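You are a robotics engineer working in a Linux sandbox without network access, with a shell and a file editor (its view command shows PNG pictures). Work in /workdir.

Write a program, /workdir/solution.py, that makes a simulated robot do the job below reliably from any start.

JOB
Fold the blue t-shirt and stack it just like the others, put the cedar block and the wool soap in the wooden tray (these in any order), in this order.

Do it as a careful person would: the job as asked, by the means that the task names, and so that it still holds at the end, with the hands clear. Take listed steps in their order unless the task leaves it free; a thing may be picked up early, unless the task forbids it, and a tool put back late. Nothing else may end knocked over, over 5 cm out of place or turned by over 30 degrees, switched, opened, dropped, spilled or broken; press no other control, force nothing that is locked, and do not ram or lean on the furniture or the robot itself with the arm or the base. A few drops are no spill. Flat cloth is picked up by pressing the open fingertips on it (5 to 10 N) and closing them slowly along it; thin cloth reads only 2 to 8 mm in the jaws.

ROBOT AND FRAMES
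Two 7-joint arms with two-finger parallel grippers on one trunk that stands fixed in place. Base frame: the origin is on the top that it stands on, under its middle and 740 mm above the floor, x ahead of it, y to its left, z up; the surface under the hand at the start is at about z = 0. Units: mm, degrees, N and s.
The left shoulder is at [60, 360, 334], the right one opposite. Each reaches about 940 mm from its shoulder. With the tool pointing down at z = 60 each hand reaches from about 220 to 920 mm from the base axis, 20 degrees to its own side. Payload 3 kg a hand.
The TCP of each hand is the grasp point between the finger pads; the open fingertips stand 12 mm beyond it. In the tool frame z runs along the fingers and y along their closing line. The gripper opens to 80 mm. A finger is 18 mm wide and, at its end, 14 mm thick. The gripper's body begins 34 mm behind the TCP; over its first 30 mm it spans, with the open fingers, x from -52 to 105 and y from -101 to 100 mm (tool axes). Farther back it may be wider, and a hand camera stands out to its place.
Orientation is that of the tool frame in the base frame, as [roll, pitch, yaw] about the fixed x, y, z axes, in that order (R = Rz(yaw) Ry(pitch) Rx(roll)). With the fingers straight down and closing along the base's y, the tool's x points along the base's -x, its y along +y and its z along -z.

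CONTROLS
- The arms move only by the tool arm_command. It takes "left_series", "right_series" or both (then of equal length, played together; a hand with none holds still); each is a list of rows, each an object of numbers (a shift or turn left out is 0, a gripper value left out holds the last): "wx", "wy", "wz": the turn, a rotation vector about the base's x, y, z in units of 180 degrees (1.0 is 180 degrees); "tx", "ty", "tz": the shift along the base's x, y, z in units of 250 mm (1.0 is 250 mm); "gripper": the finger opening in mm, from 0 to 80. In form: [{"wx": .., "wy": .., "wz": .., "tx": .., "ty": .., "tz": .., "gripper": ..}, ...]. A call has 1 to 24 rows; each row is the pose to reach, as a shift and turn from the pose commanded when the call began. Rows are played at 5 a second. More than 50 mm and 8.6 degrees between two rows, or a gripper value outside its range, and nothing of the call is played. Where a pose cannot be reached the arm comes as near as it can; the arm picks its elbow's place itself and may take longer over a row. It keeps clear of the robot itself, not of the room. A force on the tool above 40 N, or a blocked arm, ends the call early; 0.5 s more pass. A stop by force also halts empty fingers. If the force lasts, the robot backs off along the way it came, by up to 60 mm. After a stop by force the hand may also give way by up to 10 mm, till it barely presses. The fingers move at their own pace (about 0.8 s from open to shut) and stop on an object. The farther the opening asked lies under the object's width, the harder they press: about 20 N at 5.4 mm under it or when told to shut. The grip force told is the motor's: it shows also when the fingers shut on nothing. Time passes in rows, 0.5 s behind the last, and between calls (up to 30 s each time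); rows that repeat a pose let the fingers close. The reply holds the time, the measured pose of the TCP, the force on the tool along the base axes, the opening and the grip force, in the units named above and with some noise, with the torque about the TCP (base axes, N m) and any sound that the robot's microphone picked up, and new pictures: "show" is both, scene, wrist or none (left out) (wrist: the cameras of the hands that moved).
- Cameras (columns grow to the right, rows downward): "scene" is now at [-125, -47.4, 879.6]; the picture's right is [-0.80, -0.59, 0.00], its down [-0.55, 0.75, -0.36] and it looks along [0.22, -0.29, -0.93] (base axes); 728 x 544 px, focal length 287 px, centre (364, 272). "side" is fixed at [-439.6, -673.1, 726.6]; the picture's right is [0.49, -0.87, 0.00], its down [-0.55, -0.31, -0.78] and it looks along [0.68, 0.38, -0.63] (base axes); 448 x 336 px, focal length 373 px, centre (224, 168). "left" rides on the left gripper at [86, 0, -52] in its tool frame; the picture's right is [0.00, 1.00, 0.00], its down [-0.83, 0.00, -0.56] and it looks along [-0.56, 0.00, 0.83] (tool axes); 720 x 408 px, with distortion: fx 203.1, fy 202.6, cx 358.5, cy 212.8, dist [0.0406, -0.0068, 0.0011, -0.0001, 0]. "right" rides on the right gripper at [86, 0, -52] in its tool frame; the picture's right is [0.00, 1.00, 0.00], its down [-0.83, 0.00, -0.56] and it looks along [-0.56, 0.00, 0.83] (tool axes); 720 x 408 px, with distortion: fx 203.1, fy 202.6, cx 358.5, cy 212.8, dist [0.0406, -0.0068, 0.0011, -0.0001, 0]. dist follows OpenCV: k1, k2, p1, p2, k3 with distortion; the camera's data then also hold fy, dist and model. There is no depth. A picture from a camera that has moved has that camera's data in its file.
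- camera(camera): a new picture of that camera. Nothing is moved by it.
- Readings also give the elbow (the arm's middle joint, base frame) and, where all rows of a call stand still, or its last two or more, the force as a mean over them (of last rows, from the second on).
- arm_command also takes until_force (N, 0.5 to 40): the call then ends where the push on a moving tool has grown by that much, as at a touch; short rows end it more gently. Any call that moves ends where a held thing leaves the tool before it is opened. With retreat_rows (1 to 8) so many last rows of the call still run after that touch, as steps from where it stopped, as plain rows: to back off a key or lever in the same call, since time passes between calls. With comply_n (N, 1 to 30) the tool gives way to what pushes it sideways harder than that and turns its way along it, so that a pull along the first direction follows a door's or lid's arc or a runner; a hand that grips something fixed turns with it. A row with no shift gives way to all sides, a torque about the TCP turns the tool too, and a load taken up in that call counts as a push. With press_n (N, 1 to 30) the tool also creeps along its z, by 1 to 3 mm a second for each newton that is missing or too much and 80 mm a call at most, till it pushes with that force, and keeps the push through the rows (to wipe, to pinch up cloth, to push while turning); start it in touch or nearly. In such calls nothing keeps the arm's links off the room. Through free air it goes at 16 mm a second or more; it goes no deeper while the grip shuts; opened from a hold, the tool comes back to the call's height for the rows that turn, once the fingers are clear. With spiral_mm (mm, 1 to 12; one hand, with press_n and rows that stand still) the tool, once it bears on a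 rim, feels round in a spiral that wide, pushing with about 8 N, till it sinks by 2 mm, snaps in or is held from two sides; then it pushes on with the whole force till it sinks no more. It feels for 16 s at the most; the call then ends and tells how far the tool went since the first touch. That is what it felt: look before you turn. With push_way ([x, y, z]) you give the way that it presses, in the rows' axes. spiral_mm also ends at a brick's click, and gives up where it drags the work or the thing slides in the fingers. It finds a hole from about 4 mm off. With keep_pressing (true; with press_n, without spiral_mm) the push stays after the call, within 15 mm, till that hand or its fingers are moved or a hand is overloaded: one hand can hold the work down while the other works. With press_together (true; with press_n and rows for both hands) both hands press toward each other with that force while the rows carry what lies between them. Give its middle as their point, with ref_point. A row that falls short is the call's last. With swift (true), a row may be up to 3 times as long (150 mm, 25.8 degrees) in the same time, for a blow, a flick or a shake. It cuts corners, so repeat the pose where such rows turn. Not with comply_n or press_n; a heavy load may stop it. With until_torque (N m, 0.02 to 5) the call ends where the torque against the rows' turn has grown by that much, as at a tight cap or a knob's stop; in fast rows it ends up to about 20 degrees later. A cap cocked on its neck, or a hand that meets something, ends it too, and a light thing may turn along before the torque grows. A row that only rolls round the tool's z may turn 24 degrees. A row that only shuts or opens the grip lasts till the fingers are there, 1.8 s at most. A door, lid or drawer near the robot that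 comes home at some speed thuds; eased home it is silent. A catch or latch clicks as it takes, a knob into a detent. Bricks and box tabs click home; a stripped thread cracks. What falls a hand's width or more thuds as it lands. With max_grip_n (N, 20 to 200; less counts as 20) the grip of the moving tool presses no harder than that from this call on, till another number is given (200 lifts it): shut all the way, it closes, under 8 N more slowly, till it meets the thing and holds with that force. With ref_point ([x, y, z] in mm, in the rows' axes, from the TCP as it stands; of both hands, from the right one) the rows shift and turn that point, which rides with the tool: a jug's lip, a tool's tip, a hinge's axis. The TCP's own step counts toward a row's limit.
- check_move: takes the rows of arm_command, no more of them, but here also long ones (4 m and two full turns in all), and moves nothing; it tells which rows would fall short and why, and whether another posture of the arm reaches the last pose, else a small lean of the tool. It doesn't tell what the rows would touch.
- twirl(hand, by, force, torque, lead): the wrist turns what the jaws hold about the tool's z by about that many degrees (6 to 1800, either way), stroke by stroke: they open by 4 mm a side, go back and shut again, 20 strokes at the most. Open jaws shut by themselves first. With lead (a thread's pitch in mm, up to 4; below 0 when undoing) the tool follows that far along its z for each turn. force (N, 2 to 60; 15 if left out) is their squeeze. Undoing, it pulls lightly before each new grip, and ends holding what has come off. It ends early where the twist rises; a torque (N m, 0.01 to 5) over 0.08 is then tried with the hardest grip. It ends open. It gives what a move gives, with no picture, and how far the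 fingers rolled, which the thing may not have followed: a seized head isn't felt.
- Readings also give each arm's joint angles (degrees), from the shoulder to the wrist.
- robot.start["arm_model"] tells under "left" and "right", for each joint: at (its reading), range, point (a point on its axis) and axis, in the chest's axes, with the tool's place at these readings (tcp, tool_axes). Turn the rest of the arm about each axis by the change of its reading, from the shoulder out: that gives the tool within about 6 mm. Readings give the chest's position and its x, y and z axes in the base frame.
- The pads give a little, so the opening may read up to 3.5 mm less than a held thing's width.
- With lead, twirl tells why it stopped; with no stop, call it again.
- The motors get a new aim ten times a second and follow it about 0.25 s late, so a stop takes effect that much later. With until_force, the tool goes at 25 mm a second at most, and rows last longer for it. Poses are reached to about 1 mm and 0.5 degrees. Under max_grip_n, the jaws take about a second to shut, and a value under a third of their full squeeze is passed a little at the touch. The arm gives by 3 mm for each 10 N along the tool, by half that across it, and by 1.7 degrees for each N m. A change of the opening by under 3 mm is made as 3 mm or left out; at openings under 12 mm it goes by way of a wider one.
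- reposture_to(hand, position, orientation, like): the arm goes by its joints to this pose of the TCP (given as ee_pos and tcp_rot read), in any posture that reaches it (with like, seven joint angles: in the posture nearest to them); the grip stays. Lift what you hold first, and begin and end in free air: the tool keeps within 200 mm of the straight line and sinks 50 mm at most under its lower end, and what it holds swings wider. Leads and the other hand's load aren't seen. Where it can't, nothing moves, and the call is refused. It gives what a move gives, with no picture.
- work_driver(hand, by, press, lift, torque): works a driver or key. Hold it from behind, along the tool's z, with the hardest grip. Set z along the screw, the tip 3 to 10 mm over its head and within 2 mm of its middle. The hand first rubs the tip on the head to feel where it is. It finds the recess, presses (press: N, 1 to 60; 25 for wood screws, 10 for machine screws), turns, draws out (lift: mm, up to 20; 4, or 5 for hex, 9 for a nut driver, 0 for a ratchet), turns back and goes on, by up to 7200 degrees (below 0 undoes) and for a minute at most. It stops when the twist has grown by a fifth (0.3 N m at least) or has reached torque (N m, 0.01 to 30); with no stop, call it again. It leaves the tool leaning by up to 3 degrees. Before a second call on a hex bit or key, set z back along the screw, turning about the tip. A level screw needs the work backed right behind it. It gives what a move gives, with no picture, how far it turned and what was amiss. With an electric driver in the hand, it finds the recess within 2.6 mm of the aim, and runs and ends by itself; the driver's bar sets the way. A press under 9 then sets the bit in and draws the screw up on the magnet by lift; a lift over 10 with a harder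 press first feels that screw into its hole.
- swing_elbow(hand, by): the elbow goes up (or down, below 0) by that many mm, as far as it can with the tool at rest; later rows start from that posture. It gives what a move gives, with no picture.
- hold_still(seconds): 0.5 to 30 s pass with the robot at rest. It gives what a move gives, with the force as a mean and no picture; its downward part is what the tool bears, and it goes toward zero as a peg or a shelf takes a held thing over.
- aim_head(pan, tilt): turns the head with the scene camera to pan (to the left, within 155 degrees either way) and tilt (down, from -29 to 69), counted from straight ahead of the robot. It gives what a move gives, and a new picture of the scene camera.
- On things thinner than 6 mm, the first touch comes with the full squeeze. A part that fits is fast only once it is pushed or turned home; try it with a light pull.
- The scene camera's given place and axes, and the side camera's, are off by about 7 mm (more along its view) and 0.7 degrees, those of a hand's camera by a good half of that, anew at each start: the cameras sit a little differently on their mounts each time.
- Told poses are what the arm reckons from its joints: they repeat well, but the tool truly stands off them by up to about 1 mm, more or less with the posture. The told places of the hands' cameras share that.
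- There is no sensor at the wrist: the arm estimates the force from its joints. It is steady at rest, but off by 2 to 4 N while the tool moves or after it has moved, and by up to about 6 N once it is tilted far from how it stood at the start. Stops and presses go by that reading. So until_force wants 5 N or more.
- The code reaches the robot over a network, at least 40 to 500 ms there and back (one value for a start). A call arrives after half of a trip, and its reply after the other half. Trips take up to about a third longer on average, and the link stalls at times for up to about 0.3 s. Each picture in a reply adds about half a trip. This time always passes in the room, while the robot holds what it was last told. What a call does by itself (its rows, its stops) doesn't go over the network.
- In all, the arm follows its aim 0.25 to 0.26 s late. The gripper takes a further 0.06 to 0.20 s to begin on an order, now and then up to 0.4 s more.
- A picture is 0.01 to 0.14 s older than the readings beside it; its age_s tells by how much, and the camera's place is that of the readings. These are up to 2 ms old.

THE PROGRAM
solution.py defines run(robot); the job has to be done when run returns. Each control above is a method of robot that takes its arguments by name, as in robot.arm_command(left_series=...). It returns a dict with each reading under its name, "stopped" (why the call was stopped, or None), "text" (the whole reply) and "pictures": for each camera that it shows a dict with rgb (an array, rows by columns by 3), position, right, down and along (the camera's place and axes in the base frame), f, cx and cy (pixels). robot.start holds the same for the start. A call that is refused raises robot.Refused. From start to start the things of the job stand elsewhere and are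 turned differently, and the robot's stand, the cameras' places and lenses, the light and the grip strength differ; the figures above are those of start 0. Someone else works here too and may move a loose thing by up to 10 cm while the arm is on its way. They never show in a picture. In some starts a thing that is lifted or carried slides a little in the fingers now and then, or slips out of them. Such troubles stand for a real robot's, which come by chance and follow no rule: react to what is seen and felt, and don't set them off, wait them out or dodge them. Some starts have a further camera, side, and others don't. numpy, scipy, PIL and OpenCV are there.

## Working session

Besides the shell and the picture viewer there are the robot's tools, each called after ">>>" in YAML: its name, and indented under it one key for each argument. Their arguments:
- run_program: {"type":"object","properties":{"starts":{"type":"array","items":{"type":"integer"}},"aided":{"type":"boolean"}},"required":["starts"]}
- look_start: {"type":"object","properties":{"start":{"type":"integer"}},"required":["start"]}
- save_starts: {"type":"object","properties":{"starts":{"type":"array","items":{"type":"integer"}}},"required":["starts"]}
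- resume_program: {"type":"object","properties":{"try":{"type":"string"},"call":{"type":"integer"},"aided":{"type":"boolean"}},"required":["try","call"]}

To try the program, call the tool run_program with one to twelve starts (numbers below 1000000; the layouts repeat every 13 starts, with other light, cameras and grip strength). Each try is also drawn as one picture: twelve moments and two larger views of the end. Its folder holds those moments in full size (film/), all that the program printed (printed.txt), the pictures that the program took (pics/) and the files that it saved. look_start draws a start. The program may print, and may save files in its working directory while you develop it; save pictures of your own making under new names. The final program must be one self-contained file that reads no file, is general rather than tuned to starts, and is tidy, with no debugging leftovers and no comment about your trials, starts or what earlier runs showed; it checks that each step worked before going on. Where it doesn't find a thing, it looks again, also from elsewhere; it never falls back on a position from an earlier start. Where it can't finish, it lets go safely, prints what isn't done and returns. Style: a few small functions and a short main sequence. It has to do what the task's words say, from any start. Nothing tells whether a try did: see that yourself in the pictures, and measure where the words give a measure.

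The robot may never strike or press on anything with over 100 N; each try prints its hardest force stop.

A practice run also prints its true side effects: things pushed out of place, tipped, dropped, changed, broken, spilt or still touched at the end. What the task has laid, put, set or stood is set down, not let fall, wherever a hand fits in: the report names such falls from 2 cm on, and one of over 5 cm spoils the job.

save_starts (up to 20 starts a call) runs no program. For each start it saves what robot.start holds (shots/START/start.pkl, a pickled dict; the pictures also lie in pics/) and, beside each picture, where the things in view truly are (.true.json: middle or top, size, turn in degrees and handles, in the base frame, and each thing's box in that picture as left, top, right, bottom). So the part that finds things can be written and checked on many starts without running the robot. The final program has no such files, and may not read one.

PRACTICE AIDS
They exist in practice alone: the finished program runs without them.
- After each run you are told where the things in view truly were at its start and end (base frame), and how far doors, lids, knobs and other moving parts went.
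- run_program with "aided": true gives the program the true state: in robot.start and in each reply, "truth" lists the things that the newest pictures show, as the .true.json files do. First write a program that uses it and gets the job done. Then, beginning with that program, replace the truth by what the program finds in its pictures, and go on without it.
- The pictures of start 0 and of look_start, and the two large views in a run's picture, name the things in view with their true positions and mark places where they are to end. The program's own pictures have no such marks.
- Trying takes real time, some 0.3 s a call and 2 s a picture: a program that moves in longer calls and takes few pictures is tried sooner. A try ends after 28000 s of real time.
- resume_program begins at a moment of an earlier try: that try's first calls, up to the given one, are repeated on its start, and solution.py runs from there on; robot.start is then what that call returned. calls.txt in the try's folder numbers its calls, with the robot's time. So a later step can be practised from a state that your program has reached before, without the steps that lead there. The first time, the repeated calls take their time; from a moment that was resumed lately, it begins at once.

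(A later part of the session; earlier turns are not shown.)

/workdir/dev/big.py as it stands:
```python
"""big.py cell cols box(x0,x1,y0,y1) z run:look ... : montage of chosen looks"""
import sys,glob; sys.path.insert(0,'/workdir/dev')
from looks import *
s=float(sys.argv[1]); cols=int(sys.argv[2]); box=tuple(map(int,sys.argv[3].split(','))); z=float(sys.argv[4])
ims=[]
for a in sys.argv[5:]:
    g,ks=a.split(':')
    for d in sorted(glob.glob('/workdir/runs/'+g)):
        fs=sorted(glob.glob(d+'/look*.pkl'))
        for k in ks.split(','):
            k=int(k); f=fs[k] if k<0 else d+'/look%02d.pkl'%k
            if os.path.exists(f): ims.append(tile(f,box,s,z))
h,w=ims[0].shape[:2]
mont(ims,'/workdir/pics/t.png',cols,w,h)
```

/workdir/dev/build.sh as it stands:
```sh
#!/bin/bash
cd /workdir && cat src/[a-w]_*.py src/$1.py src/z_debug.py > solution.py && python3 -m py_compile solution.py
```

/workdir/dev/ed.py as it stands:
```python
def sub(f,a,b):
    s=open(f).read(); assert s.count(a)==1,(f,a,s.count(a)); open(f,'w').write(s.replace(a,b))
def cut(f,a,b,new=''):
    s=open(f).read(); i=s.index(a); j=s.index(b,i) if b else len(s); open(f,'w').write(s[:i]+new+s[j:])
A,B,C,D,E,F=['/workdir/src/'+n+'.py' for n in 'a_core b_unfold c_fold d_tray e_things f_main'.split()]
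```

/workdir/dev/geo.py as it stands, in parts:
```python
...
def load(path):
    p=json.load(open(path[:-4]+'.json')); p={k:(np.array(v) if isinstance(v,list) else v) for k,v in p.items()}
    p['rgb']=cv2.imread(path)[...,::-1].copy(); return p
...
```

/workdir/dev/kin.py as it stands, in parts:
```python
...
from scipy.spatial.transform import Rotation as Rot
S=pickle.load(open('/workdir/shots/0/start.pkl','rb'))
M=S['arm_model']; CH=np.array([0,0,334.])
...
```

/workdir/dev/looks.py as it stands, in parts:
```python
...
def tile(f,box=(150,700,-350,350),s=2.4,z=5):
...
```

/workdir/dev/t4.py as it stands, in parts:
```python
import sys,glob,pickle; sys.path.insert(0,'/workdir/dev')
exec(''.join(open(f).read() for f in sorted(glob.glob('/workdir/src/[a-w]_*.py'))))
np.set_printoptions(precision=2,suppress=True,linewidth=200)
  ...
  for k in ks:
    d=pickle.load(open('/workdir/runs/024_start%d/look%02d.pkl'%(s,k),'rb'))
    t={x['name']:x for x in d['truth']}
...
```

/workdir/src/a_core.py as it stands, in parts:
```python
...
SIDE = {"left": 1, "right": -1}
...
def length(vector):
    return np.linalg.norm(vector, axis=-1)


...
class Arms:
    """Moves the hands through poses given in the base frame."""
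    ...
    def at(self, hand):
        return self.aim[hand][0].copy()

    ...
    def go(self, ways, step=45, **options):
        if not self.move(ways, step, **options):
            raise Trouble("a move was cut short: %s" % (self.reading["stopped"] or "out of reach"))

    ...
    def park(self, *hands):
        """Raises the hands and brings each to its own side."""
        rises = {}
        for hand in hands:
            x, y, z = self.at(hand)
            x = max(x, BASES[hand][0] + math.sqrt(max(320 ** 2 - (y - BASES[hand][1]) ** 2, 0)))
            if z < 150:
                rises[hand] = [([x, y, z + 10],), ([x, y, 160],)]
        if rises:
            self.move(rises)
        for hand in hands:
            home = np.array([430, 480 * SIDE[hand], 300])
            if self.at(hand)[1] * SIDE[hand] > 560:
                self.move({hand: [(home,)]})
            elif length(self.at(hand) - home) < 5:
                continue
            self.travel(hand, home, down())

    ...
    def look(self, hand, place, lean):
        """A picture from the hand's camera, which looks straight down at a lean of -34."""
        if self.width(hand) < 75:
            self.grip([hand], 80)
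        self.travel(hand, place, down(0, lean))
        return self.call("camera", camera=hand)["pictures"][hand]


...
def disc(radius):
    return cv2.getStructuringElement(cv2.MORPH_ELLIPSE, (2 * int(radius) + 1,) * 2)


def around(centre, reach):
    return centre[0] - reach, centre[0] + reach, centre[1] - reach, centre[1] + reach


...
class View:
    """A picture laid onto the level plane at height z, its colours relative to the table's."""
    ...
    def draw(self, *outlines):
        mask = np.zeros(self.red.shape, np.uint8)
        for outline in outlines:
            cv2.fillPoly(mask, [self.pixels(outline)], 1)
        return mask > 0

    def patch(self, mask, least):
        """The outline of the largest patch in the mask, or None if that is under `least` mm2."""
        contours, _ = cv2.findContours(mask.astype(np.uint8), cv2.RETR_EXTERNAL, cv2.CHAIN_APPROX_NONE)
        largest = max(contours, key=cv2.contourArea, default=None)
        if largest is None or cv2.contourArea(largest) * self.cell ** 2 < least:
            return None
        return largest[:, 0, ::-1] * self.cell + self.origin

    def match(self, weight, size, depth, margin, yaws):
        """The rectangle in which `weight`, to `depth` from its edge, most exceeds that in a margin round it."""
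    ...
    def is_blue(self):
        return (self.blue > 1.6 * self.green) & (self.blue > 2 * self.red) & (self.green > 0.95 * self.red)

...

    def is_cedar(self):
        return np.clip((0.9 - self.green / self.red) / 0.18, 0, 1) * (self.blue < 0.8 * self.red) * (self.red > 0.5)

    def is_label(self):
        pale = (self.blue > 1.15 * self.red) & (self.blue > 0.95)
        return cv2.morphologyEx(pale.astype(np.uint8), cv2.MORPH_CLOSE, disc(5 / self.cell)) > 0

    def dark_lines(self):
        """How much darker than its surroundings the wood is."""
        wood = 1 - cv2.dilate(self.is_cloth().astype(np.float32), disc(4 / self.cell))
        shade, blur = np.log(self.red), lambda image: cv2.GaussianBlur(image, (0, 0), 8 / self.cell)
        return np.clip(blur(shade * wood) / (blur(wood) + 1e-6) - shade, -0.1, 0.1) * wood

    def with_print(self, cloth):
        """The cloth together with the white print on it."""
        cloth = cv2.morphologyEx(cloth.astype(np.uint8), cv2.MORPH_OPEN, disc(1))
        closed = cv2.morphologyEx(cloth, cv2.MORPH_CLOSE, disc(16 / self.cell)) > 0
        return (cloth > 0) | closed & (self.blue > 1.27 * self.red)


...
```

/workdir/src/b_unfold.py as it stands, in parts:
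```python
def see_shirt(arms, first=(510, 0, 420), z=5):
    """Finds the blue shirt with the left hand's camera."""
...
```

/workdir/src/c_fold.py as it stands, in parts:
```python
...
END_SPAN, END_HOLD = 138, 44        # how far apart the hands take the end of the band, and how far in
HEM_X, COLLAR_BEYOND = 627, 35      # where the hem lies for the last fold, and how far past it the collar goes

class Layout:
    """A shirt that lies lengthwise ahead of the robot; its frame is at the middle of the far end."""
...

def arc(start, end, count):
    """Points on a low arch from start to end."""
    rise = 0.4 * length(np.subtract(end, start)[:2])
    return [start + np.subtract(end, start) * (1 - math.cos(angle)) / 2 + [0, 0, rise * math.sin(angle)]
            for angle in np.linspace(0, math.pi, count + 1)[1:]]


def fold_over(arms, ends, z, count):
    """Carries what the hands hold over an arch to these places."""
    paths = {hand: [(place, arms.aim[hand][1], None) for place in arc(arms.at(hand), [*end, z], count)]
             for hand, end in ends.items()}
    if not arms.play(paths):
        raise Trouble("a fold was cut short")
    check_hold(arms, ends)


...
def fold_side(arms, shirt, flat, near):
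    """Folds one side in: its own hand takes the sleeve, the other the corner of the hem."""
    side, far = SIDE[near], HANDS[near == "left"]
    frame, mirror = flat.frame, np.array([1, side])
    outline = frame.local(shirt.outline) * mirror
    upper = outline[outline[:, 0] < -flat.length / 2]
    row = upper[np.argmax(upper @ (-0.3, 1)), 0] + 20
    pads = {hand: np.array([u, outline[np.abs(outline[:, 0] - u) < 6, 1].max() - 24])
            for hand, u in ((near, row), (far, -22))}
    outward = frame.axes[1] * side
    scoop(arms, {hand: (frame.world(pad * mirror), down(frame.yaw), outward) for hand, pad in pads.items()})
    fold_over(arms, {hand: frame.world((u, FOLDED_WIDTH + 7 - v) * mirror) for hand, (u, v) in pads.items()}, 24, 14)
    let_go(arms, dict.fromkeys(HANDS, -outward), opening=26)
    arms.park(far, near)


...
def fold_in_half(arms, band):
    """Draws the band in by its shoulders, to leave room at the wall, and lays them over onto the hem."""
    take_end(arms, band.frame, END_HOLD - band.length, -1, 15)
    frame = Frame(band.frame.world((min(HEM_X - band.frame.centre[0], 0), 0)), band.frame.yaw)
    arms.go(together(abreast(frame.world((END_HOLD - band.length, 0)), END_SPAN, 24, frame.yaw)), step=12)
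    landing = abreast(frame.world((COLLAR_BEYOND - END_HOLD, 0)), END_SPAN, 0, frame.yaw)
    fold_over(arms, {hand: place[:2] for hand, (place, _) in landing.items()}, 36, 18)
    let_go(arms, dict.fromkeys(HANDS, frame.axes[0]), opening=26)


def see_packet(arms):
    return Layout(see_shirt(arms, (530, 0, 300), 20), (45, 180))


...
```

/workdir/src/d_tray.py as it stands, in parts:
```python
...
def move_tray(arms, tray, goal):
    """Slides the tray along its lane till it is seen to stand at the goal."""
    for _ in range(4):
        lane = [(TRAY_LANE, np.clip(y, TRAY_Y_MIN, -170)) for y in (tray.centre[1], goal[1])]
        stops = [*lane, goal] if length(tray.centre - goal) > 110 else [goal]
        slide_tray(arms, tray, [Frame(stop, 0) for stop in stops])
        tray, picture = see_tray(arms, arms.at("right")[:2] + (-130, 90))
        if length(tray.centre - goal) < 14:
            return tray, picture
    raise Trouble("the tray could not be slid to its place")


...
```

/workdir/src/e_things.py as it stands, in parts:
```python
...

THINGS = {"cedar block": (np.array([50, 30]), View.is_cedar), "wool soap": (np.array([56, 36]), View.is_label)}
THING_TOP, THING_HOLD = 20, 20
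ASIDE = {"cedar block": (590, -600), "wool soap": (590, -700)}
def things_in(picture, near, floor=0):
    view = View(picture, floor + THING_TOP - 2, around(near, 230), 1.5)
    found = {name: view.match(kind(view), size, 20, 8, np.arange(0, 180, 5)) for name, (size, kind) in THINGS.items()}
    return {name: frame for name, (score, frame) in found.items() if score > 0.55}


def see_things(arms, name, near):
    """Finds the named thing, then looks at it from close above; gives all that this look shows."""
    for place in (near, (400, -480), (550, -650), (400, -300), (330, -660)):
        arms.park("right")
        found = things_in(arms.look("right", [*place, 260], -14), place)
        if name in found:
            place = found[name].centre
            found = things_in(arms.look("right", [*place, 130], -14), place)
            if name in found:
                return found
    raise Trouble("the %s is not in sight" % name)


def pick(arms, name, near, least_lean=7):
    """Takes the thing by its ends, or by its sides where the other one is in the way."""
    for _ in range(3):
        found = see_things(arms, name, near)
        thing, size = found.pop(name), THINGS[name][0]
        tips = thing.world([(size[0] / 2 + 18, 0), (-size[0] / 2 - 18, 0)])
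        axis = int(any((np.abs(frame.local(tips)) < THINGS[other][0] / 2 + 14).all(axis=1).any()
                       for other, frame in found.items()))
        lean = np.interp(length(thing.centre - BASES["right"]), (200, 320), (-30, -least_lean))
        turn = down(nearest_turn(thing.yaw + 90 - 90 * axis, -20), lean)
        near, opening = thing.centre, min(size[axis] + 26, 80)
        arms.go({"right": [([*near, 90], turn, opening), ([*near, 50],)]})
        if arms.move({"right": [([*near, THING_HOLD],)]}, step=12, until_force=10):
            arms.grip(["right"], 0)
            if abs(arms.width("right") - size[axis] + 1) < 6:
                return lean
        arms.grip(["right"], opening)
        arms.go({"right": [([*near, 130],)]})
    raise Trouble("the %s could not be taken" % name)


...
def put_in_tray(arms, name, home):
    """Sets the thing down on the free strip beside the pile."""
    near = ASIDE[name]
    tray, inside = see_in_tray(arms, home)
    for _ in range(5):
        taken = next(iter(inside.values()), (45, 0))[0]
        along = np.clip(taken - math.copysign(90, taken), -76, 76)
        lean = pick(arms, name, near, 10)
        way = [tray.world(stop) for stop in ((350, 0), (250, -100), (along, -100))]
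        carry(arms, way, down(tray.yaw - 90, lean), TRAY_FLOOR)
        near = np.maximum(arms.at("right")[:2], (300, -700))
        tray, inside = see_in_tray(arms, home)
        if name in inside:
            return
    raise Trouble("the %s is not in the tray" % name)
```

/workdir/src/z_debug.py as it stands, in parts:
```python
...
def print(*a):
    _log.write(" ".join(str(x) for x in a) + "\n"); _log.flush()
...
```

```bash
cd /workdir && cat > dev/stages.py <<'E'
"""stages.py glob [cell]: for each fold attempt: flat, after first side, band, packet, stacked"""
import sys,glob,re; sys.path.insert(0,'/workdir/dev')
from looks import *
s=float(sys.argv[2]) if len(sys.argv)>2 else 2.0
ims=[]
for d in [d for g in sys.argv[1].split(',') for d in sorted(glob.glob('/workdir/runs/'+g))]:
    last=0; rows=[]; want=None
    for l in open(d+'/log.txt'):
        if l.startswith('LOOK'):
            last=int(l.split()[1])
            if want: rows[-1][want]=last; want=None
        elif l.startswith('> fold_side'):
            if not rows or rows[-1].get(1): rows.append({0:last})
            else: rows[-1][1]=last
            if len(rows[-1])==2: want=2
        elif l.startswith('> fold_in_half'): want=3
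        elif l.startswith('> draw_onto') and rows: want=4
        elif l.startswith('< TROUBLE fold '): 
            want=None
            if rows: rows[-1].setdefault(1,rows[-1][0])
    for r in rows:
        for k,(box,z) in enumerate((((180,690,-280,280),5),((180,690,-200,200),5),((180,690,-150,150),8),((420,690,-135,135),22),((130,400,-135,135),66))):
            c=s if k<3 else s*270/510
            h,w=int((box[1]-box[0])/c),int((box[3]-box[2])/c)
            im=tile(d+'/look%02d.pkl'%r[k],box,c,z) if k in r else np.zeros((h,w,3),np.uint8)
            ims.append(cv2.resize(im,(w,int(510/s))))
rows=[np.hstack(ims[i:i+5]) for i in range(0,len(ims),5)]
a,b=(int(sys.argv[3]),int(sys.argv[4])) if len(sys.argv)>4 else (0,99)
print(len(rows)); cv2.imwrite('/workdir/pics/t.png',np.vstack(rows[a:b]))
E
python3 dev/stages.py '024*6[6789]' 2.0 0 8
```

```text
8
```

View /workdir/pics/t.png

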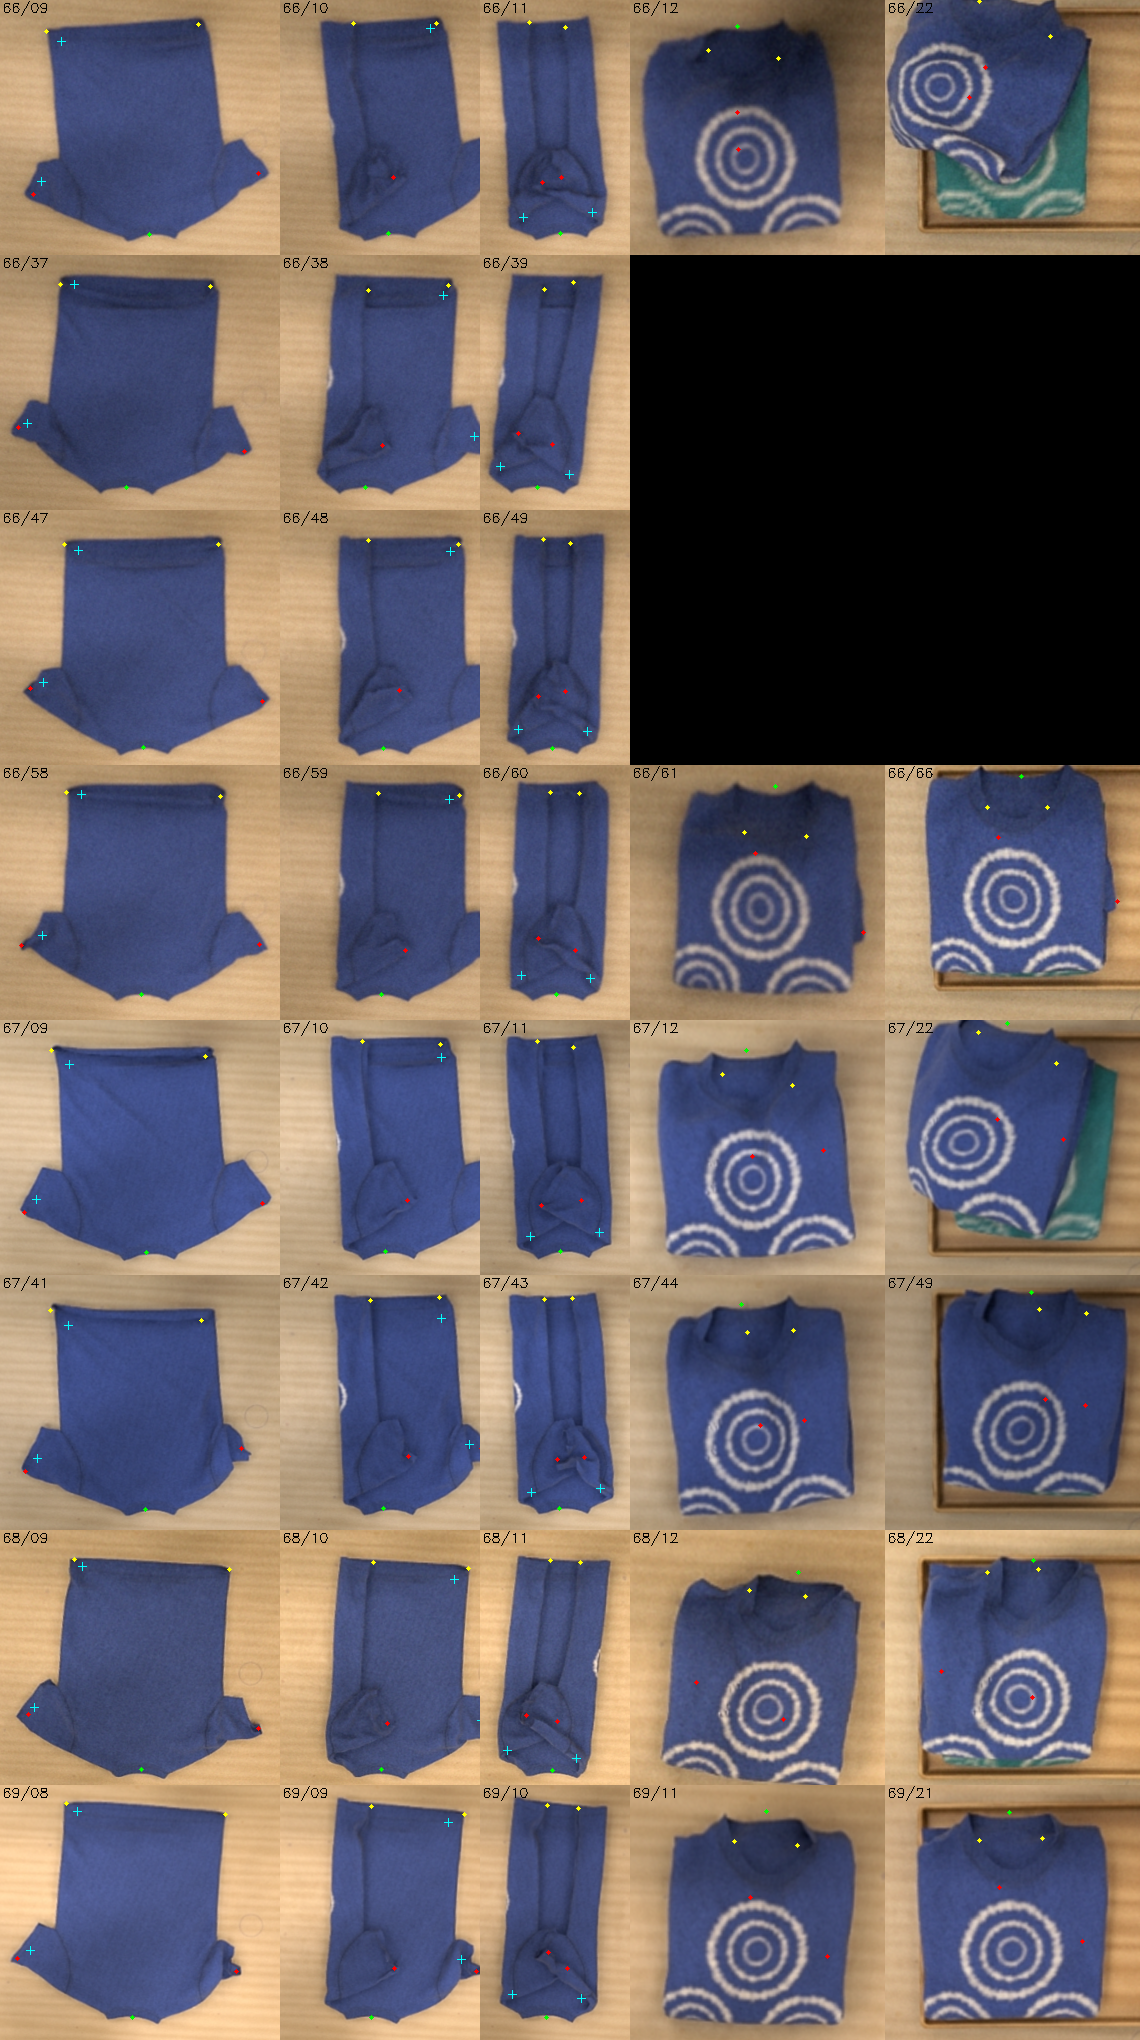

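```bash
cd /workdir && python3 - <<'E'
exec(open('dev/ed.py').read())
sub(C,'''def arc(start, end, count):
    """Points on a low arch from start to end."""
    rise = 0.4 * length(np.subtract(end, start)[:2])
''','''def arc(start, end, count, steepness):
    """Points on an arch from start to end."""
    rise = steepness * length(np.subtract(end, start)[:2])
''')
sub(C,'def fold_over(arms, ends, z, count):','def fold_over(arms, ends, z, count, steepness):')
sub(C,'arc(arms.at(hand), [*end, z], count)]','arc(arms.at(hand), [*end, z], count, steepness)]')
sub(C,'pads.items()}, 24, 14)','pads.items()}, 24, 14, 0.4)')
sub(C,'landing.items()}, 36, 18)','landing.items()}, 36, 18, RISE)')
sub(A,'''            if self.at(hand)[1] * SIDE[hand] > 560:
''','''            if self.at(hand)[1] * SIDE[hand] > 560 or abs(self.reading[hand + "_joint angles"][2]) > 85:
''')
E
cat > src/x_half.py <<'E'

TRACED = "scoop fold_in_half see_packet"
RISE = 0.15
def run(robot):
    arms = Arms(robot)
    fold_in_half(arms, Layout(see_shirt(arms), (40, 360)))
    see_packet(arms)
E
dev/build.sh x_half
```

```text
(no output)
```

>>> resume_program:
  try: "020_start61"
  call: 109
  aided: true

```text
start 61: the program ran to its end; ended at 325 s after 18 calls; force stops 0; side effects: none; picture: runs/029_start61/film.png
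truly, at the start (base frame, mm): blue tie-dyed t-shirt middle [172.0, -134.0, 32.0], its own corners (two of the hem, then the upper outer ends) [[251.0, -129.0, 1.0], [179.0, -139.0, 1.0], [123.0, -36.0, 1.0], [227.0, -211.0, 1.0]], the middle of its top edge [88.0, -112.0, 5.0], 21% lying open; cedar block middle [289.0, -445.0, 10.0], turned -101.0 degrees; market tray top [107.0, -632.0, 6.0], turned -90.0 degrees; wool soap middle [377.0, -483.0, 10.0], turned -63.0 degrees; folded teal t-shirt middle [103.0, -596.0, 37.0], turned -90.0 degrees; folded purple t-shirt middle [111.0, -595.0, 16.0], turned -91.0 degrees
truly, at the end (base frame, mm): blue tie-dyed t-shirt middle [546.0, 1.0, 14.0], its own corners (two of the hem, then the upper outer ends) [[646.0, 26.0, 4.0], [636.0, -45.0, 3.0], [551.0, 34.0, 5.0], [532.0, -38.0, 11.0]], the middle of its top edge [648.0, -4.0, 10.0], 27% lying open; cedar block middle [289.0, -445.0, 10.0], turned -101.0 degrees; market tray top [107.0, -632.0, 6.0], turned -90.0 degrees; wool soap middle [377.0, -483.0, 10.0], turned -63.0 degrees; folded teal t-shirt middle [103.0, -596.0, 37.0], turned -90.0 degrees; folded purple t-shirt middle [111.0, -595.0, 16.0], turned -91.0 degrees
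```

```bash
cd /workdir && sed -i 's/RISE = 0.15/RISE = 0.4/' src/x_half.py && dev/build.sh x_half
```

```text
(no output)
```

>>> resume_program:
  try: "020_start61"
  call: 109
  aided: true

```text
start 61: the program ran to its end; ended at 327 s after 18 calls; force stops 0; side effects: none; picture: runs/030_start61/film.png
truly, at the start (base frame, mm): blue tie-dyed t-shirt middle [172.0, -134.0, 32.0], its own corners (two of the hem, then the upper outer ends) [[251.0, -129.0, 1.0], [179.0, -139.0, 1.0], [123.0, -36.0, 1.0], [227.0, -211.0, 1.0]], the middle of its top edge [88.0, -112.0, 5.0], 21% lying open; cedar block middle [289.0, -445.0, 10.0], turned -101.0 degrees; market tray top [107.0, -632.0, 6.0], turned -90.0 degrees; wool soap middle [377.0, -483.0, 10.0], turned -63.0 degrees; folded teal t-shirt middle [103.0, -596.0, 37.0], turned -90.0 degrees; folded purple t-shirt middle [111.0, -595.0, 16.0], turned -91.0 degrees
truly, at the end (base frame, mm): blue tie-dyed t-shirt middle [541.0, 10.0, 15.0], its own corners (two of the hem, then the upper outer ends) [[619.0, 29.0, 4.0], [607.0, -37.0, 3.0], [593.0, 13.0, 12.0], [512.0, 20.0, 7.0]], the middle of its top edge [661.0, -1.0, 2.0], 28% lying open; cedar block middle [289.0, -445.0, 10.0], turned -101.0 degrees; market tray top [107.0, -632.0, 6.0], turned -90.0 degrees; wool soap middle [377.0, -483.0, 10.0], turned -63.0 degrees; folded teal t-shirt middle [103.0, -596.0, 37.0], turned -90.0 degrees; folded purple t-shirt middle [111.0, -595.0, 16.0], turned -91.0 degrees
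```

```bash
cd /workdir && sed -i 's/RISE = 0.4/RISE = 0.26/' src/x_half.py && dev/build.sh x_half
```

```text
(no output)
```

>>> resume_program:
  try: "020_start61"
  call: 109
  aided: true

```text
start 61: the program ran to its end; ended at 326 s after 18 calls; force stops 0; side effects: none; picture: runs/031_start61/film.png
truly, at the start (base frame, mm): blue tie-dyed t-shirt middle [172.0, -134.0, 32.0], its own corners (two of the hem, then the upper outer ends) [[251.0, -129.0, 1.0], [179.0, -139.0, 1.0], [123.0, -36.0, 1.0], [227.0, -211.0, 1.0]], the middle of its top edge [88.0, -112.0, 5.0], 21% lying open; cedar block middle [289.0, -445.0, 10.0], turned -101.0 degrees; market tray top [107.0, -632.0, 6.0], turned -90.0 degrees; wool soap middle [377.0, -483.0, 10.0], turned -63.0 degrees; folded teal t-shirt middle [103.0, -596.0, 37.0], turned -90.0 degrees; folded purple t-shirt middle [111.0, -595.0, 16.0], turned -91.0 degrees
truly, at the end (base frame, mm): blue tie-dyed t-shirt middle [540.0, 1.0, 14.0], its own corners (two of the hem, then the upper outer ends) [[629.0, 22.0, 4.0], [616.0, -47.0, 3.0], [552.0, 37.0, 5.0], [538.0, -37.0, 11.0]], the middle of its top edge [652.0, -6.0, 4.0], 27% lying open; cedar block middle [289.0, -445.0, 10.0], turned -101.0 degrees; market tray top [107.0, -632.0, 6.0], turned -90.0 degrees; wool soap middle [377.0, -483.0, 10.0], turned -63.0 degrees; folded teal t-shirt middle [103.0, -596.0, 37.0], turned -90.0 degrees; folded purple t-shirt middle [111.0, -595.0, 16.0], turned -91.0 degrees
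```

```bash
cd /workdir && grep -h "LOOK\|layout\|TROUBLE\|SHORT" runs/029*/log.txt runs/03[01]*/log.txt | cut -c1-200; python3 dev/big.py 0.8 3 400,700,-150,150 22 '029*:2' '031*:2' '030*:2'
```

```text
LOOK 1 #2 [([[635, 17, 7], [623, -44, 7], [306, 42, 29], [336, -33, 14]], [227, 12, 2], 33.0)]
  layout Frame<centre=[650, -6] yaw=-2.31 axes=[[1, 0], [0, 1]]> len 430 widths [173, 177, 179, 180, 180, 177, 176, 176, 177, 179, 179] print 0.0 sleeves [-388, 87] [-407, -86]
LOOK 2 #17 [([[646, 26, 4], [636, -45, 3], [551, 34, 5], [532, -38, 11]], [648, -4, 10], 45.0)]
  layout Frame<centre=[650, -2] yaw=-0.407 axes=[[1, 0], [0, 1]]> len 198 widths [178, 182, 182, 182, 178] print 3516.0 sleeves [-177, 86] [-181, -86]
LOOK 1 #2 [([[635, 17, 7], [623, -44, 7], [306, 42, 29], [336, -33, 14]], [227, 12, 2], 33.0)]
  layout Frame<centre=[650, -6] yaw=-2.31 axes=[[1, 0], [0, 1]]> len 430 widths [173, 177, 179, 180, 180, 177, 176, 176, 177, 179, 179] print 0.0 sleeves [-388, 87] [-407, -86]
LOOK 2 #17 [([[619, 29, 4], [607, -37, 3], [593, 13, 12], [512, 20, 7]], [661, -1, 2], 40.0)]
  layout Frame<centre=[654, 12] yaw=0.855 axes=[[1, 0], [0, 1]]> len 208 widths [176, 190, 190, 186, 188] print 5180.0 sleeves [-195, 97] [-205, -89]
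LOOK 1 #2 [([[635, 17, 7], [623, -44, 7], [306, 42, 29], [336, -33, 14]], [227, 12, 2], 33.0)]
  layout Frame<centre=[650, -6] yaw=-2.31 axes=[[1, 0], [0, 1]]> len 430 widths [173, 177, 179, 180, 180, 177, 176, 176, 177, 179, 179] print 0.0 sleeves [-388, 87] [-407, -86]
LOOK 2 #17 [([[629, 22, 4], [616, -47, 3], [552, 37, 5], [538, -37, 11]], [652, -6, 4], 42.0)]
  layout Frame<centre=[644, -3] yaw=-1.45 axes=[[1, 0], [0, 1]]> len 199 widths [176, 182, 182, 180, 180] print 4372.0 sleeves [-188, 88] [-176, -90]
```

View /workdir/pics/t.png

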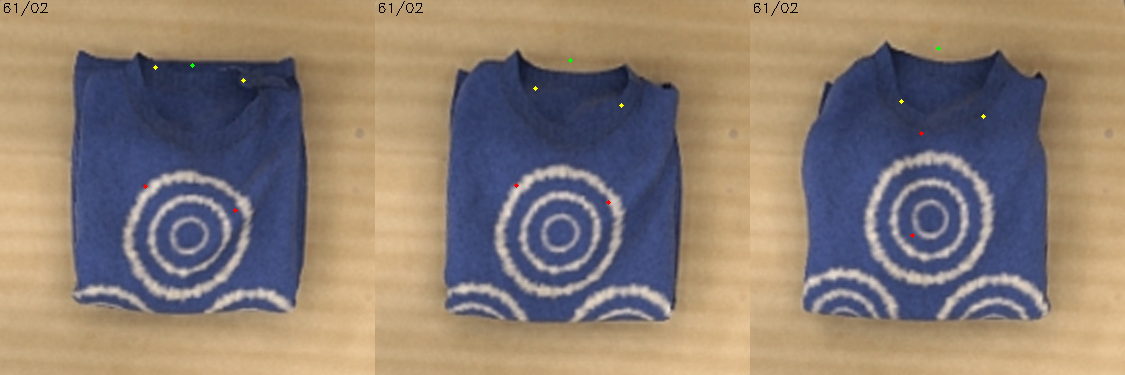

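```bash
cd /workdir && python3 - <<'E'
exec(open('dev/ed.py').read())
sub(C,'36, 18, RISE)','36, 18, 0.26)')
sub(C,'HEM_X, COLLAR_BEYOND = 627, 35','HEM_X, COLLAR_BEYOND = 609, 54')
sub(A,'(self.blue > 1.15 * self.red) & (self.blue > 0.95)','(self.blue > 1.13 * self.red) & (self.blue > 0.55)')
sub(E,'''    found = {name: view.match(kind(view), size, 20, 8, np.arange(0, 180, 5)) for name, (size, kind) in THINGS.items()}
''','''    shirt = view.patch(view.with_print(view.is_blue()), 3000)
    free = True if shirt is None else ~view.draw(shirt)
    found = {name: view.match(kind(view) * free, size, 20, 8, np.arange(0, 180, 5))
             for name, (size, kind) in THINGS.items()}
''')
sub(E,'''        arms.go({"right": [([*near, 90], turn, opening), ([*near, 50],)]})
''','''        arms.go({"right": [([*near, 130], turn, opening), ([*near, 100],)]})
''')
sub(E,'((350, 0), (250, -100), (along, -100))','((350, 0), (250, -103), (along, -103))')
sub(D,'if length(tray.centre - goal) < 14:','if length(tray.centre - goal) < 11:')
E
cat > dev/t5.py <<'E'
import sys,glob,pickle,re; sys.path.insert(0,'/workdir/dev')
exec(''.join(open(f).read() for f in sorted(glob.glob('/workdir/src/[a-w]_*.py'))).replace("return {name: frame for name, (score, frame) in found.items() if score > 0.55}","return found"))
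np.set_printoptions(precision=0,suppress=True,linewidth=200)
from multiprocessing import Pool
def job(a):
    f,near,floor=a
    d=pickle.load(open(f,'rb')); t={x['name']:x for x in d['truth'] or []}
    r=things_in(d['pic'],near,floor); out=f[-20:-4]+' %d '%floor
    for n,(s,fr) in r.items():
        e=length(fr.centre-t[n]['centre'][:2]) if n in t else -1
        inv = n in t and np.abs(np.array(t[n]['centre'][:2])-near).max()<185
        out+=' %s %.2f err %3.0f %s'%(n[:4],s,e,'BAD' if (s>0.55 and not 0<=e<12) or (s<=0.55 and inv) else '   ')
    return out
jobs=[]
for d in sorted(glob.glob('/workdir/runs/'+sys.argv[1])):
    for l in open(d+'/log.txt'):
        if l.startswith('LOOK'): k=int(l.split()[1])
        m=re.match(r'> things_in pic [\[(]([-0-9.]+), ?([-0-9.]+)[\])] ?(\d*)',l)
        if m: jobs.append((d+'/look%02d.pkl'%k,np.array([float(m[1]),float(m[2])]),int(m[3] or 0)))
for o in Pool(4).map(job,jobs): print(o)
E
OMP_NUM_THREADS=1 python3 dev/t5.py '024*' > /tmp/t5.txt; wc -l /tmp/t5.txt; grep BAD /tmp/t5.txt; grep " 6 " /tmp/t5.txt | grep -v BAD | head -40
```

```text
94 /tmp/t5.txt
4_start68/look26 6  ceda 0.16 err 600     wool 0.60 err 582 BAD
4_start68/look32 6  ceda 0.58 err   3     wool 0.55 err 580 BAD
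4_start68/look38 0  ceda 0.25 err  25 BAD wool 0.90 err   5    
4_start69/look29 6  ceda 0.73 err   3     wool 0.55 err 635 BAD
4_start65/look49 6  ceda 0.15 err 464     wool 0.44 err 642    
4_start65/look53 6  ceda 0.83 err   2     wool 0.44 err 642    
4_start65/look55 6  ceda 0.82 err   2     wool 0.46 err 642    
4_start65/look59 6  ceda 0.82 err   3     wool 0.91 err   2    
4_start66/look13 0  ceda 0.91 err   6     wool 0.91 err   5    
4_start66/look70 6  ceda 0.16 err 590     wool 0.45 err 611    
4_start66/look71 0  ceda 0.89 err   3     wool 0.92 err   6    
4_start66/look74 6  ceda 0.83 err   5     wool 0.41 err 610    
4_start66/look76 6  ceda 0.80 err   4     wool 0.41 err 611    
4_start66/look80 6  ceda 0.83 err   4     wool 0.89 err   4    
4_start66/look84 6  ceda 0.81 err   5     wool 0.88 err   4    
4_start66/look88 6  ceda 0.80 err   4     wool 0.90 err   3    
4_start66/look92 6  ceda 0.84 err   4     wool 0.88 err   4    
4_start66/look96 6  ceda 0.84 err   4     wool 0.89 err   5    
4_start67/look53 6  ceda 0.14 err 602     wool 0.52 err 591    
4_start67/look57 6  ceda 0.57 err   3     wool 0.42 err 591    
4_start67/look59 6  ceda 0.58 err   3     wool 0.49 err 592    
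4_start67/look63 6  ceda 0.81 err   3     wool 0.75 err   4    
4_start67/look67 6  ceda 0.81 err   4     wool 0.75 err   4    
4_start67/look71 6  ceda 0.84 err   3     wool 0.86 err   3    
4_start67/look75 6  ceda 0.85 err   3     wool 0.80 err   5    
4_start67/look79 6  ceda 0.84 err   3     wool 0.85 err   3    
4_start68/look27 0  ceda 0.89 err   2     wool 0.93 err   6    
4_start68/look30 6  ceda 0.57 err   4     wool 0.51 err 582    
4_start68/look34 0  ceda 0.00 err 367     wool 0.93 err   6    
4_start68/look36 6  ceda 0.58 err   4     wool 0.56 err   5    
4_start69/look25 6  ceda 0.16 err 475     wool 0.54 err 635    
4_start69/look31 6  ceda 0.73 err   4     wool 0.55 err 635    
4_start69/look35 6  ceda 0.73 err   3     wool 0.85 err   4    
4_start69/look39 6  ceda 0.73 err   3     wool 0.68 err   4    
```

```bash
cd /workdir && cat > dev/t6.py <<'E'
import sys,glob,pickle,re; sys.path.insert(0,'/workdir/dev')
exec(''.join(open(f).read() for f in sorted(glob.glob('/workdir/src/[a-w]_*.py'))))
rows=[]
for s,k in ((68,36),(67,57),(68,26),(69,39)):
    d=pickle.load(open('/workdir/runs/024_start%d/look%02d.pkl'%(s,k),'rb'))
    v=View(d['pic'],24,around((110,-630),230),1.5)
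    f=lambda a:np.repeat(np.clip(a*255.,0,255).astype(np.uint8)[::-1,::-1,None],3,2)
    rgb=np.clip(np.dstack([v.blue*130,v.green*170,v.red*210]),0,255).astype(np.uint8)[::-1,::-1]
    rows.append(np.hstack([rgb,f(v.is_label()),f(v.is_cedar()),f((v.blue/v.red-0.8)/0.6),f((1-v.green/v.red)/0.4)]))
cv2.imwrite('/workdir/pics/t.png',np.vstack(rows))
E
python3 dev/t6.py
```

```text
(no output)
```

View /workdir/pics/t.png

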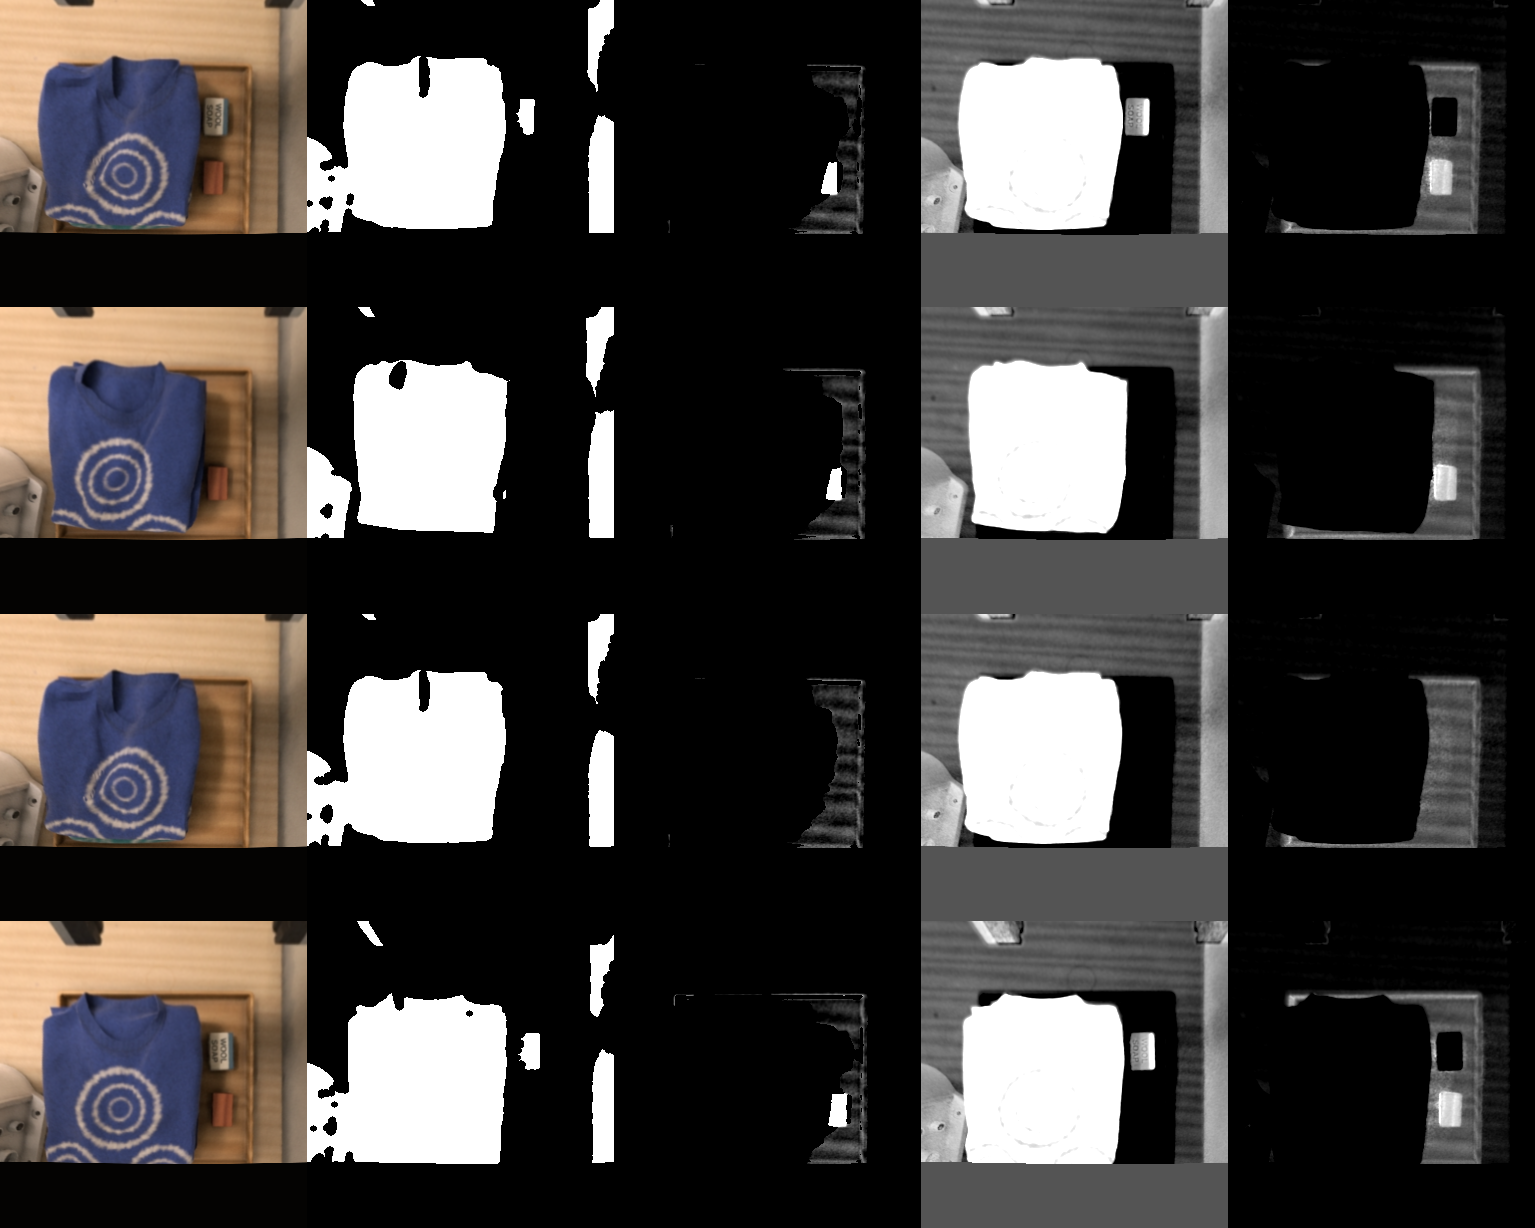

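```bash
cd /workdir && python3 - <<'E'
exec(open('dev/ed.py').read())
cut(A,'    def is_cedar','    def dark_lines','''    def is_cedar(self):
        return np.clip((0.87 - self.green / self.red) / 0.14, 0, 1) * (self.blue < 0.8 * self.red) * (self.red > 0.2)

    def is_soap(self):
        """Bluer than the table, and no part of anything broad."""
        pale = ((self.blue > 1.12 * self.red) & (self.blue > 0.3)).astype(np.uint8)
        pale = cv2.morphologyEx(pale, cv2.MORPH_CLOSE, disc(3 / self.cell))
        return pale > cv2.dilate(cv2.erode(pale, disc(28 / self.cell)), disc(36 / self.cell))

''')
sub(E,'View.is_label','View.is_soap')
cut(E,'    shirt = view.patch','    return {name: frame','''    found = {name: view.match(kind(view), size, 20, 8, np.arange(0, 180, 5)) for name, (size, kind) in THINGS.items()}
''')
E
OMP_NUM_THREADS=1 python3 dev/t5.py '024*' > /tmp/t5.txt; grep BAD /tmp/t5.txt; python3 - <<'E'
import re
for n in ('ceda','wool'):
    v=[(float(m[1]),int(m[2])) for l in open('/tmp/t5.txt') for m in [re.search(n+r' ([-0-9.]+) err +(-?\d+)',l)]]
    print(n,'true',sorted(s for s,e in v if 0<=e<12)[:12],'false',sorted(s for s,e in v if not 0<=e<12)[-8:], 'err',sorted(e for s,e in v if 0<=e<12)[-5:])
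E
cat dev/t2.py | head -30; ls shots | wc -l
```

```text
4_start64/look31 0  ceda 0.55 err  23 BAD wool 0.89 err   0    
4_start66/look16 0  ceda 0.65 err  16 BAD wool 0.93 err   4    
4_start66/look89 0  ceda 0.57 err  23 BAD wool 0.94 err   4    
4_start66/look93 0  ceda 0.56 err  23 BAD wool 0.94 err   4    
4_start67/look65 0  ceda 0.79 err   3     wool 0.45 err 232 BAD
4_start68/look26 6  ceda 0.15 err 449     wool 0.59 err 623 BAD
4_start68/look32 6  ceda 0.81 err   5     wool 0.58 err 625 BAD
4_start68/look38 0  ceda 0.58 err  29 BAD wool 0.92 err   4    
ceda true [0.71, 0.72, 0.73, 0.74, 0.74, 0.74, 0.74, 0.74, 0.75, 0.75, 0.75, 0.75] false [0.52, 0.53, 0.55, 0.55, 0.56, 0.57, 0.58, 0.65] err [5, 5, 5, 5, 6]
wool true [0.77, 0.8, 0.81, 0.81, 0.82, 0.83, 0.84, 0.86, 0.86, 0.86, 0.87, 0.87] false [0.2, 0.23, 0.23, 0.28, 0.29, 0.45, 0.58, 0.59] err [7, 7, 7, 7, 8]
import sys,glob,pickle
exec(''.join(open(f).read() for f in sorted(glob.glob('/workdir/src/[a-w]_*.py'))))
sys.path.insert(0,'/workdir/dev'); from mont import mont
ims=[]
for f,near in (('020_start60/look23',(590,-700)),('020_start60/look25',(550,-650)),('020_start59/look24',(590,-700)),('020_start60/look16',(363,-445))):
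    pic=pickle.load(open('/workdir/runs/%s.pkl'%f,'rb'))['pic']
    view=View(pic,18,around(near,230),1.5)
    print(f,{n:(round(float(s),2),fr.centre,fr.yaw) for n,(size,kind) in THINGS.items() for s,fr in [view.match(kind(view),size,20,8,np.arange(0,180,5))]})
    im=np.clip(np.dstack([view.blue,view.green,view.red])*128,0,255).astype(np.uint8)[::-1,::-1]
    m=(view.is_label()*255).astype(np.uint8)[::-1,::-1]
    ims+=[cv2.resize(pic['rgb'][...,::-1],(540,307)),np.hstack([im,np.dstack([m]*3)])[:, :540+74][:307]]
mont([cv2.resize(i,(560,300)) for i in ims],'/workdir/pics/t.png',2,560,300)
20
```

```bash
cd /workdir && python3 - <<'E'
exec(open('dev/ed.py').read())
sub(E,'if score > 0.55}','if score > LEAST_SCORE[name]}')
sub(E,'THING_TOP, THING_HOLD','LEAST_SCORE = {"cedar block": 0.5, "wool soap": 0.66}\nTHING_TOP, THING_HOLD')
E
sed -i 's/if score > 0.55}/if score > LEAST_SCORE[name]}/' dev/t5.py
cat > dev/t7.py <<'E'
import sys,glob,pickle,json; sys.path.insert(0,'/workdir/dev')
exec(''.join(open(f).read() for f in sorted(glob.glob('/workdir/src/[a-w]_*.py'))).replace("return {name: frame for name, (score, frame) in found.items() if score > LEAST_SCORE[name]}","return found"))
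for d in sorted(glob.glob('/workdir/shots/*')):
    S=pickle.load(open(d+'/start.pkl','rb')); t=json.load(open(glob.glob(d+'/pics/*right*.true.json')[0])); t={x['name']:x for x in (t['things'] if isinstance(t,dict) else t)}
    r=things_in(S['pictures']['right'],(350,-470))
    print(d[-3:],*['%s %.2f %.0f'%(n[:4],s,length(fr.centre-t[n]['centre'][:2]) if n in t else -1) for n,(s,fr) in r.items()],end=' | ')
E
python3 dev/t7.py; echo; OMP_NUM_THREADS=1 python3 dev/t5.py '020*' | sed 's/BAD//g; s/err  -1//g' | tr -s ' ' | tr '\n' '|'
```

```text
s/0 ceda 0.91 8 wool 0.87 6 | s/1 ceda 0.75 19 wool 0.57 189 | /10 ceda 0.83 7 wool 0.92 5 | /11 ceda 0.43 6 wool 0.85 2 | /12 ceda 0.89 2 wool 0.81 5 | /13 ceda 0.93 5 wool 0.89 4 | /14 ceda 0.92 5 wool 0.88 4 | /15 ceda 0.90 2 wool 0.81 2 | /16 ceda 0.92 4 wool 0.87 5 | /17 ceda 0.91 5 wool 0.91 4 | /18 ceda 0.92 0 wool 0.88 1 | /19 ceda 0.91 4 wool 0.92 3 | s/2 ceda 0.92 3 wool 0.89 5 | s/3 ceda 0.91 4 wool 0.92 3 | s/4 ceda 0.63 17 wool 0.76 11 | s/5 ceda 0.71 11 wool 0.65 103 | s/6 ceda 0.92 8 wool 0.88 8 | s/7 ceda 0.88 7 wool 0.87 5 | s/8 ceda 0.44 7 wool 0.87 6 | s/9 ceda 0.91 2 wool 0.90 1 | 
0_start59/look12 0 ceda 0.91 wool 0.90 |0_start59/look13 0 ceda 0.79 wool 0.92 |0_start59/look14 0 ceda 0.50 wool 0.90 |0_start59/look15 0 ceda 0.58 wool 0.92 |0_start59/look16 0 ceda 0.83 wool 0.86 |0_start59/look17 0 ceda 0.70 wool 0.91 |0_start59/look22 0 ceda 0.88 wool 0.91 |0_start59/look23 0 ceda 0.81 wool 0.84 |0_start59/look24 0 ceda 0.00 wool 0.91 |0_start59/look25 0 ceda 0.12 wool 0.44 |0_start59/look26 0 ceda 0.00 wool 0.90 |0_start59/look27 0 ceda 0.09 wool 0.00 |0_start59/look28 0 ceda 0.14 wool 0.57 |0_start60/look13 0 ceda 0.91 wool 0.86 |0_start60/look14 0 ceda 0.79 wool 0.89 |0_start60/look15 0 ceda 0.50 wool 0.86 |0_start60/look16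 0 ceda 0.21 wool 0.89 |0_start60/look21 0 ceda 0.89 wool 0.90 |0_start60/look22 0 ceda 0.80 wool 0.81 |0_start60/look23 0 ceda 0.00 wool 0.89 |0_start60/look24 0 ceda 0.10 wool 0.26 |0_start60/look25 0 ceda 0.00 wool 0.90 |0_start60/look26 0 ceda 0.10 wool 0.03 |0_start60/look27 0 ceda 0.15 wool 0.55 |0_start61/look12 0 ceda 0.91 wool 0.90 |0_start61/look13 0 ceda 0.83 wool 0.87 |0_start61/look14 0 ceda 0.46 wool 0.89 |0_start61/look15 0 ceda 0.55 wool 0.94 |0_start62/look13 0 ceda 0.90 wool 0.92 |0_start62/look14 0 ceda 0.86 wool 0.93 |0_start62/look15 0 ceda 0.38 wool 0.91 |0_start62/look16 0 ceda 0.42 wool 0.94 |
```

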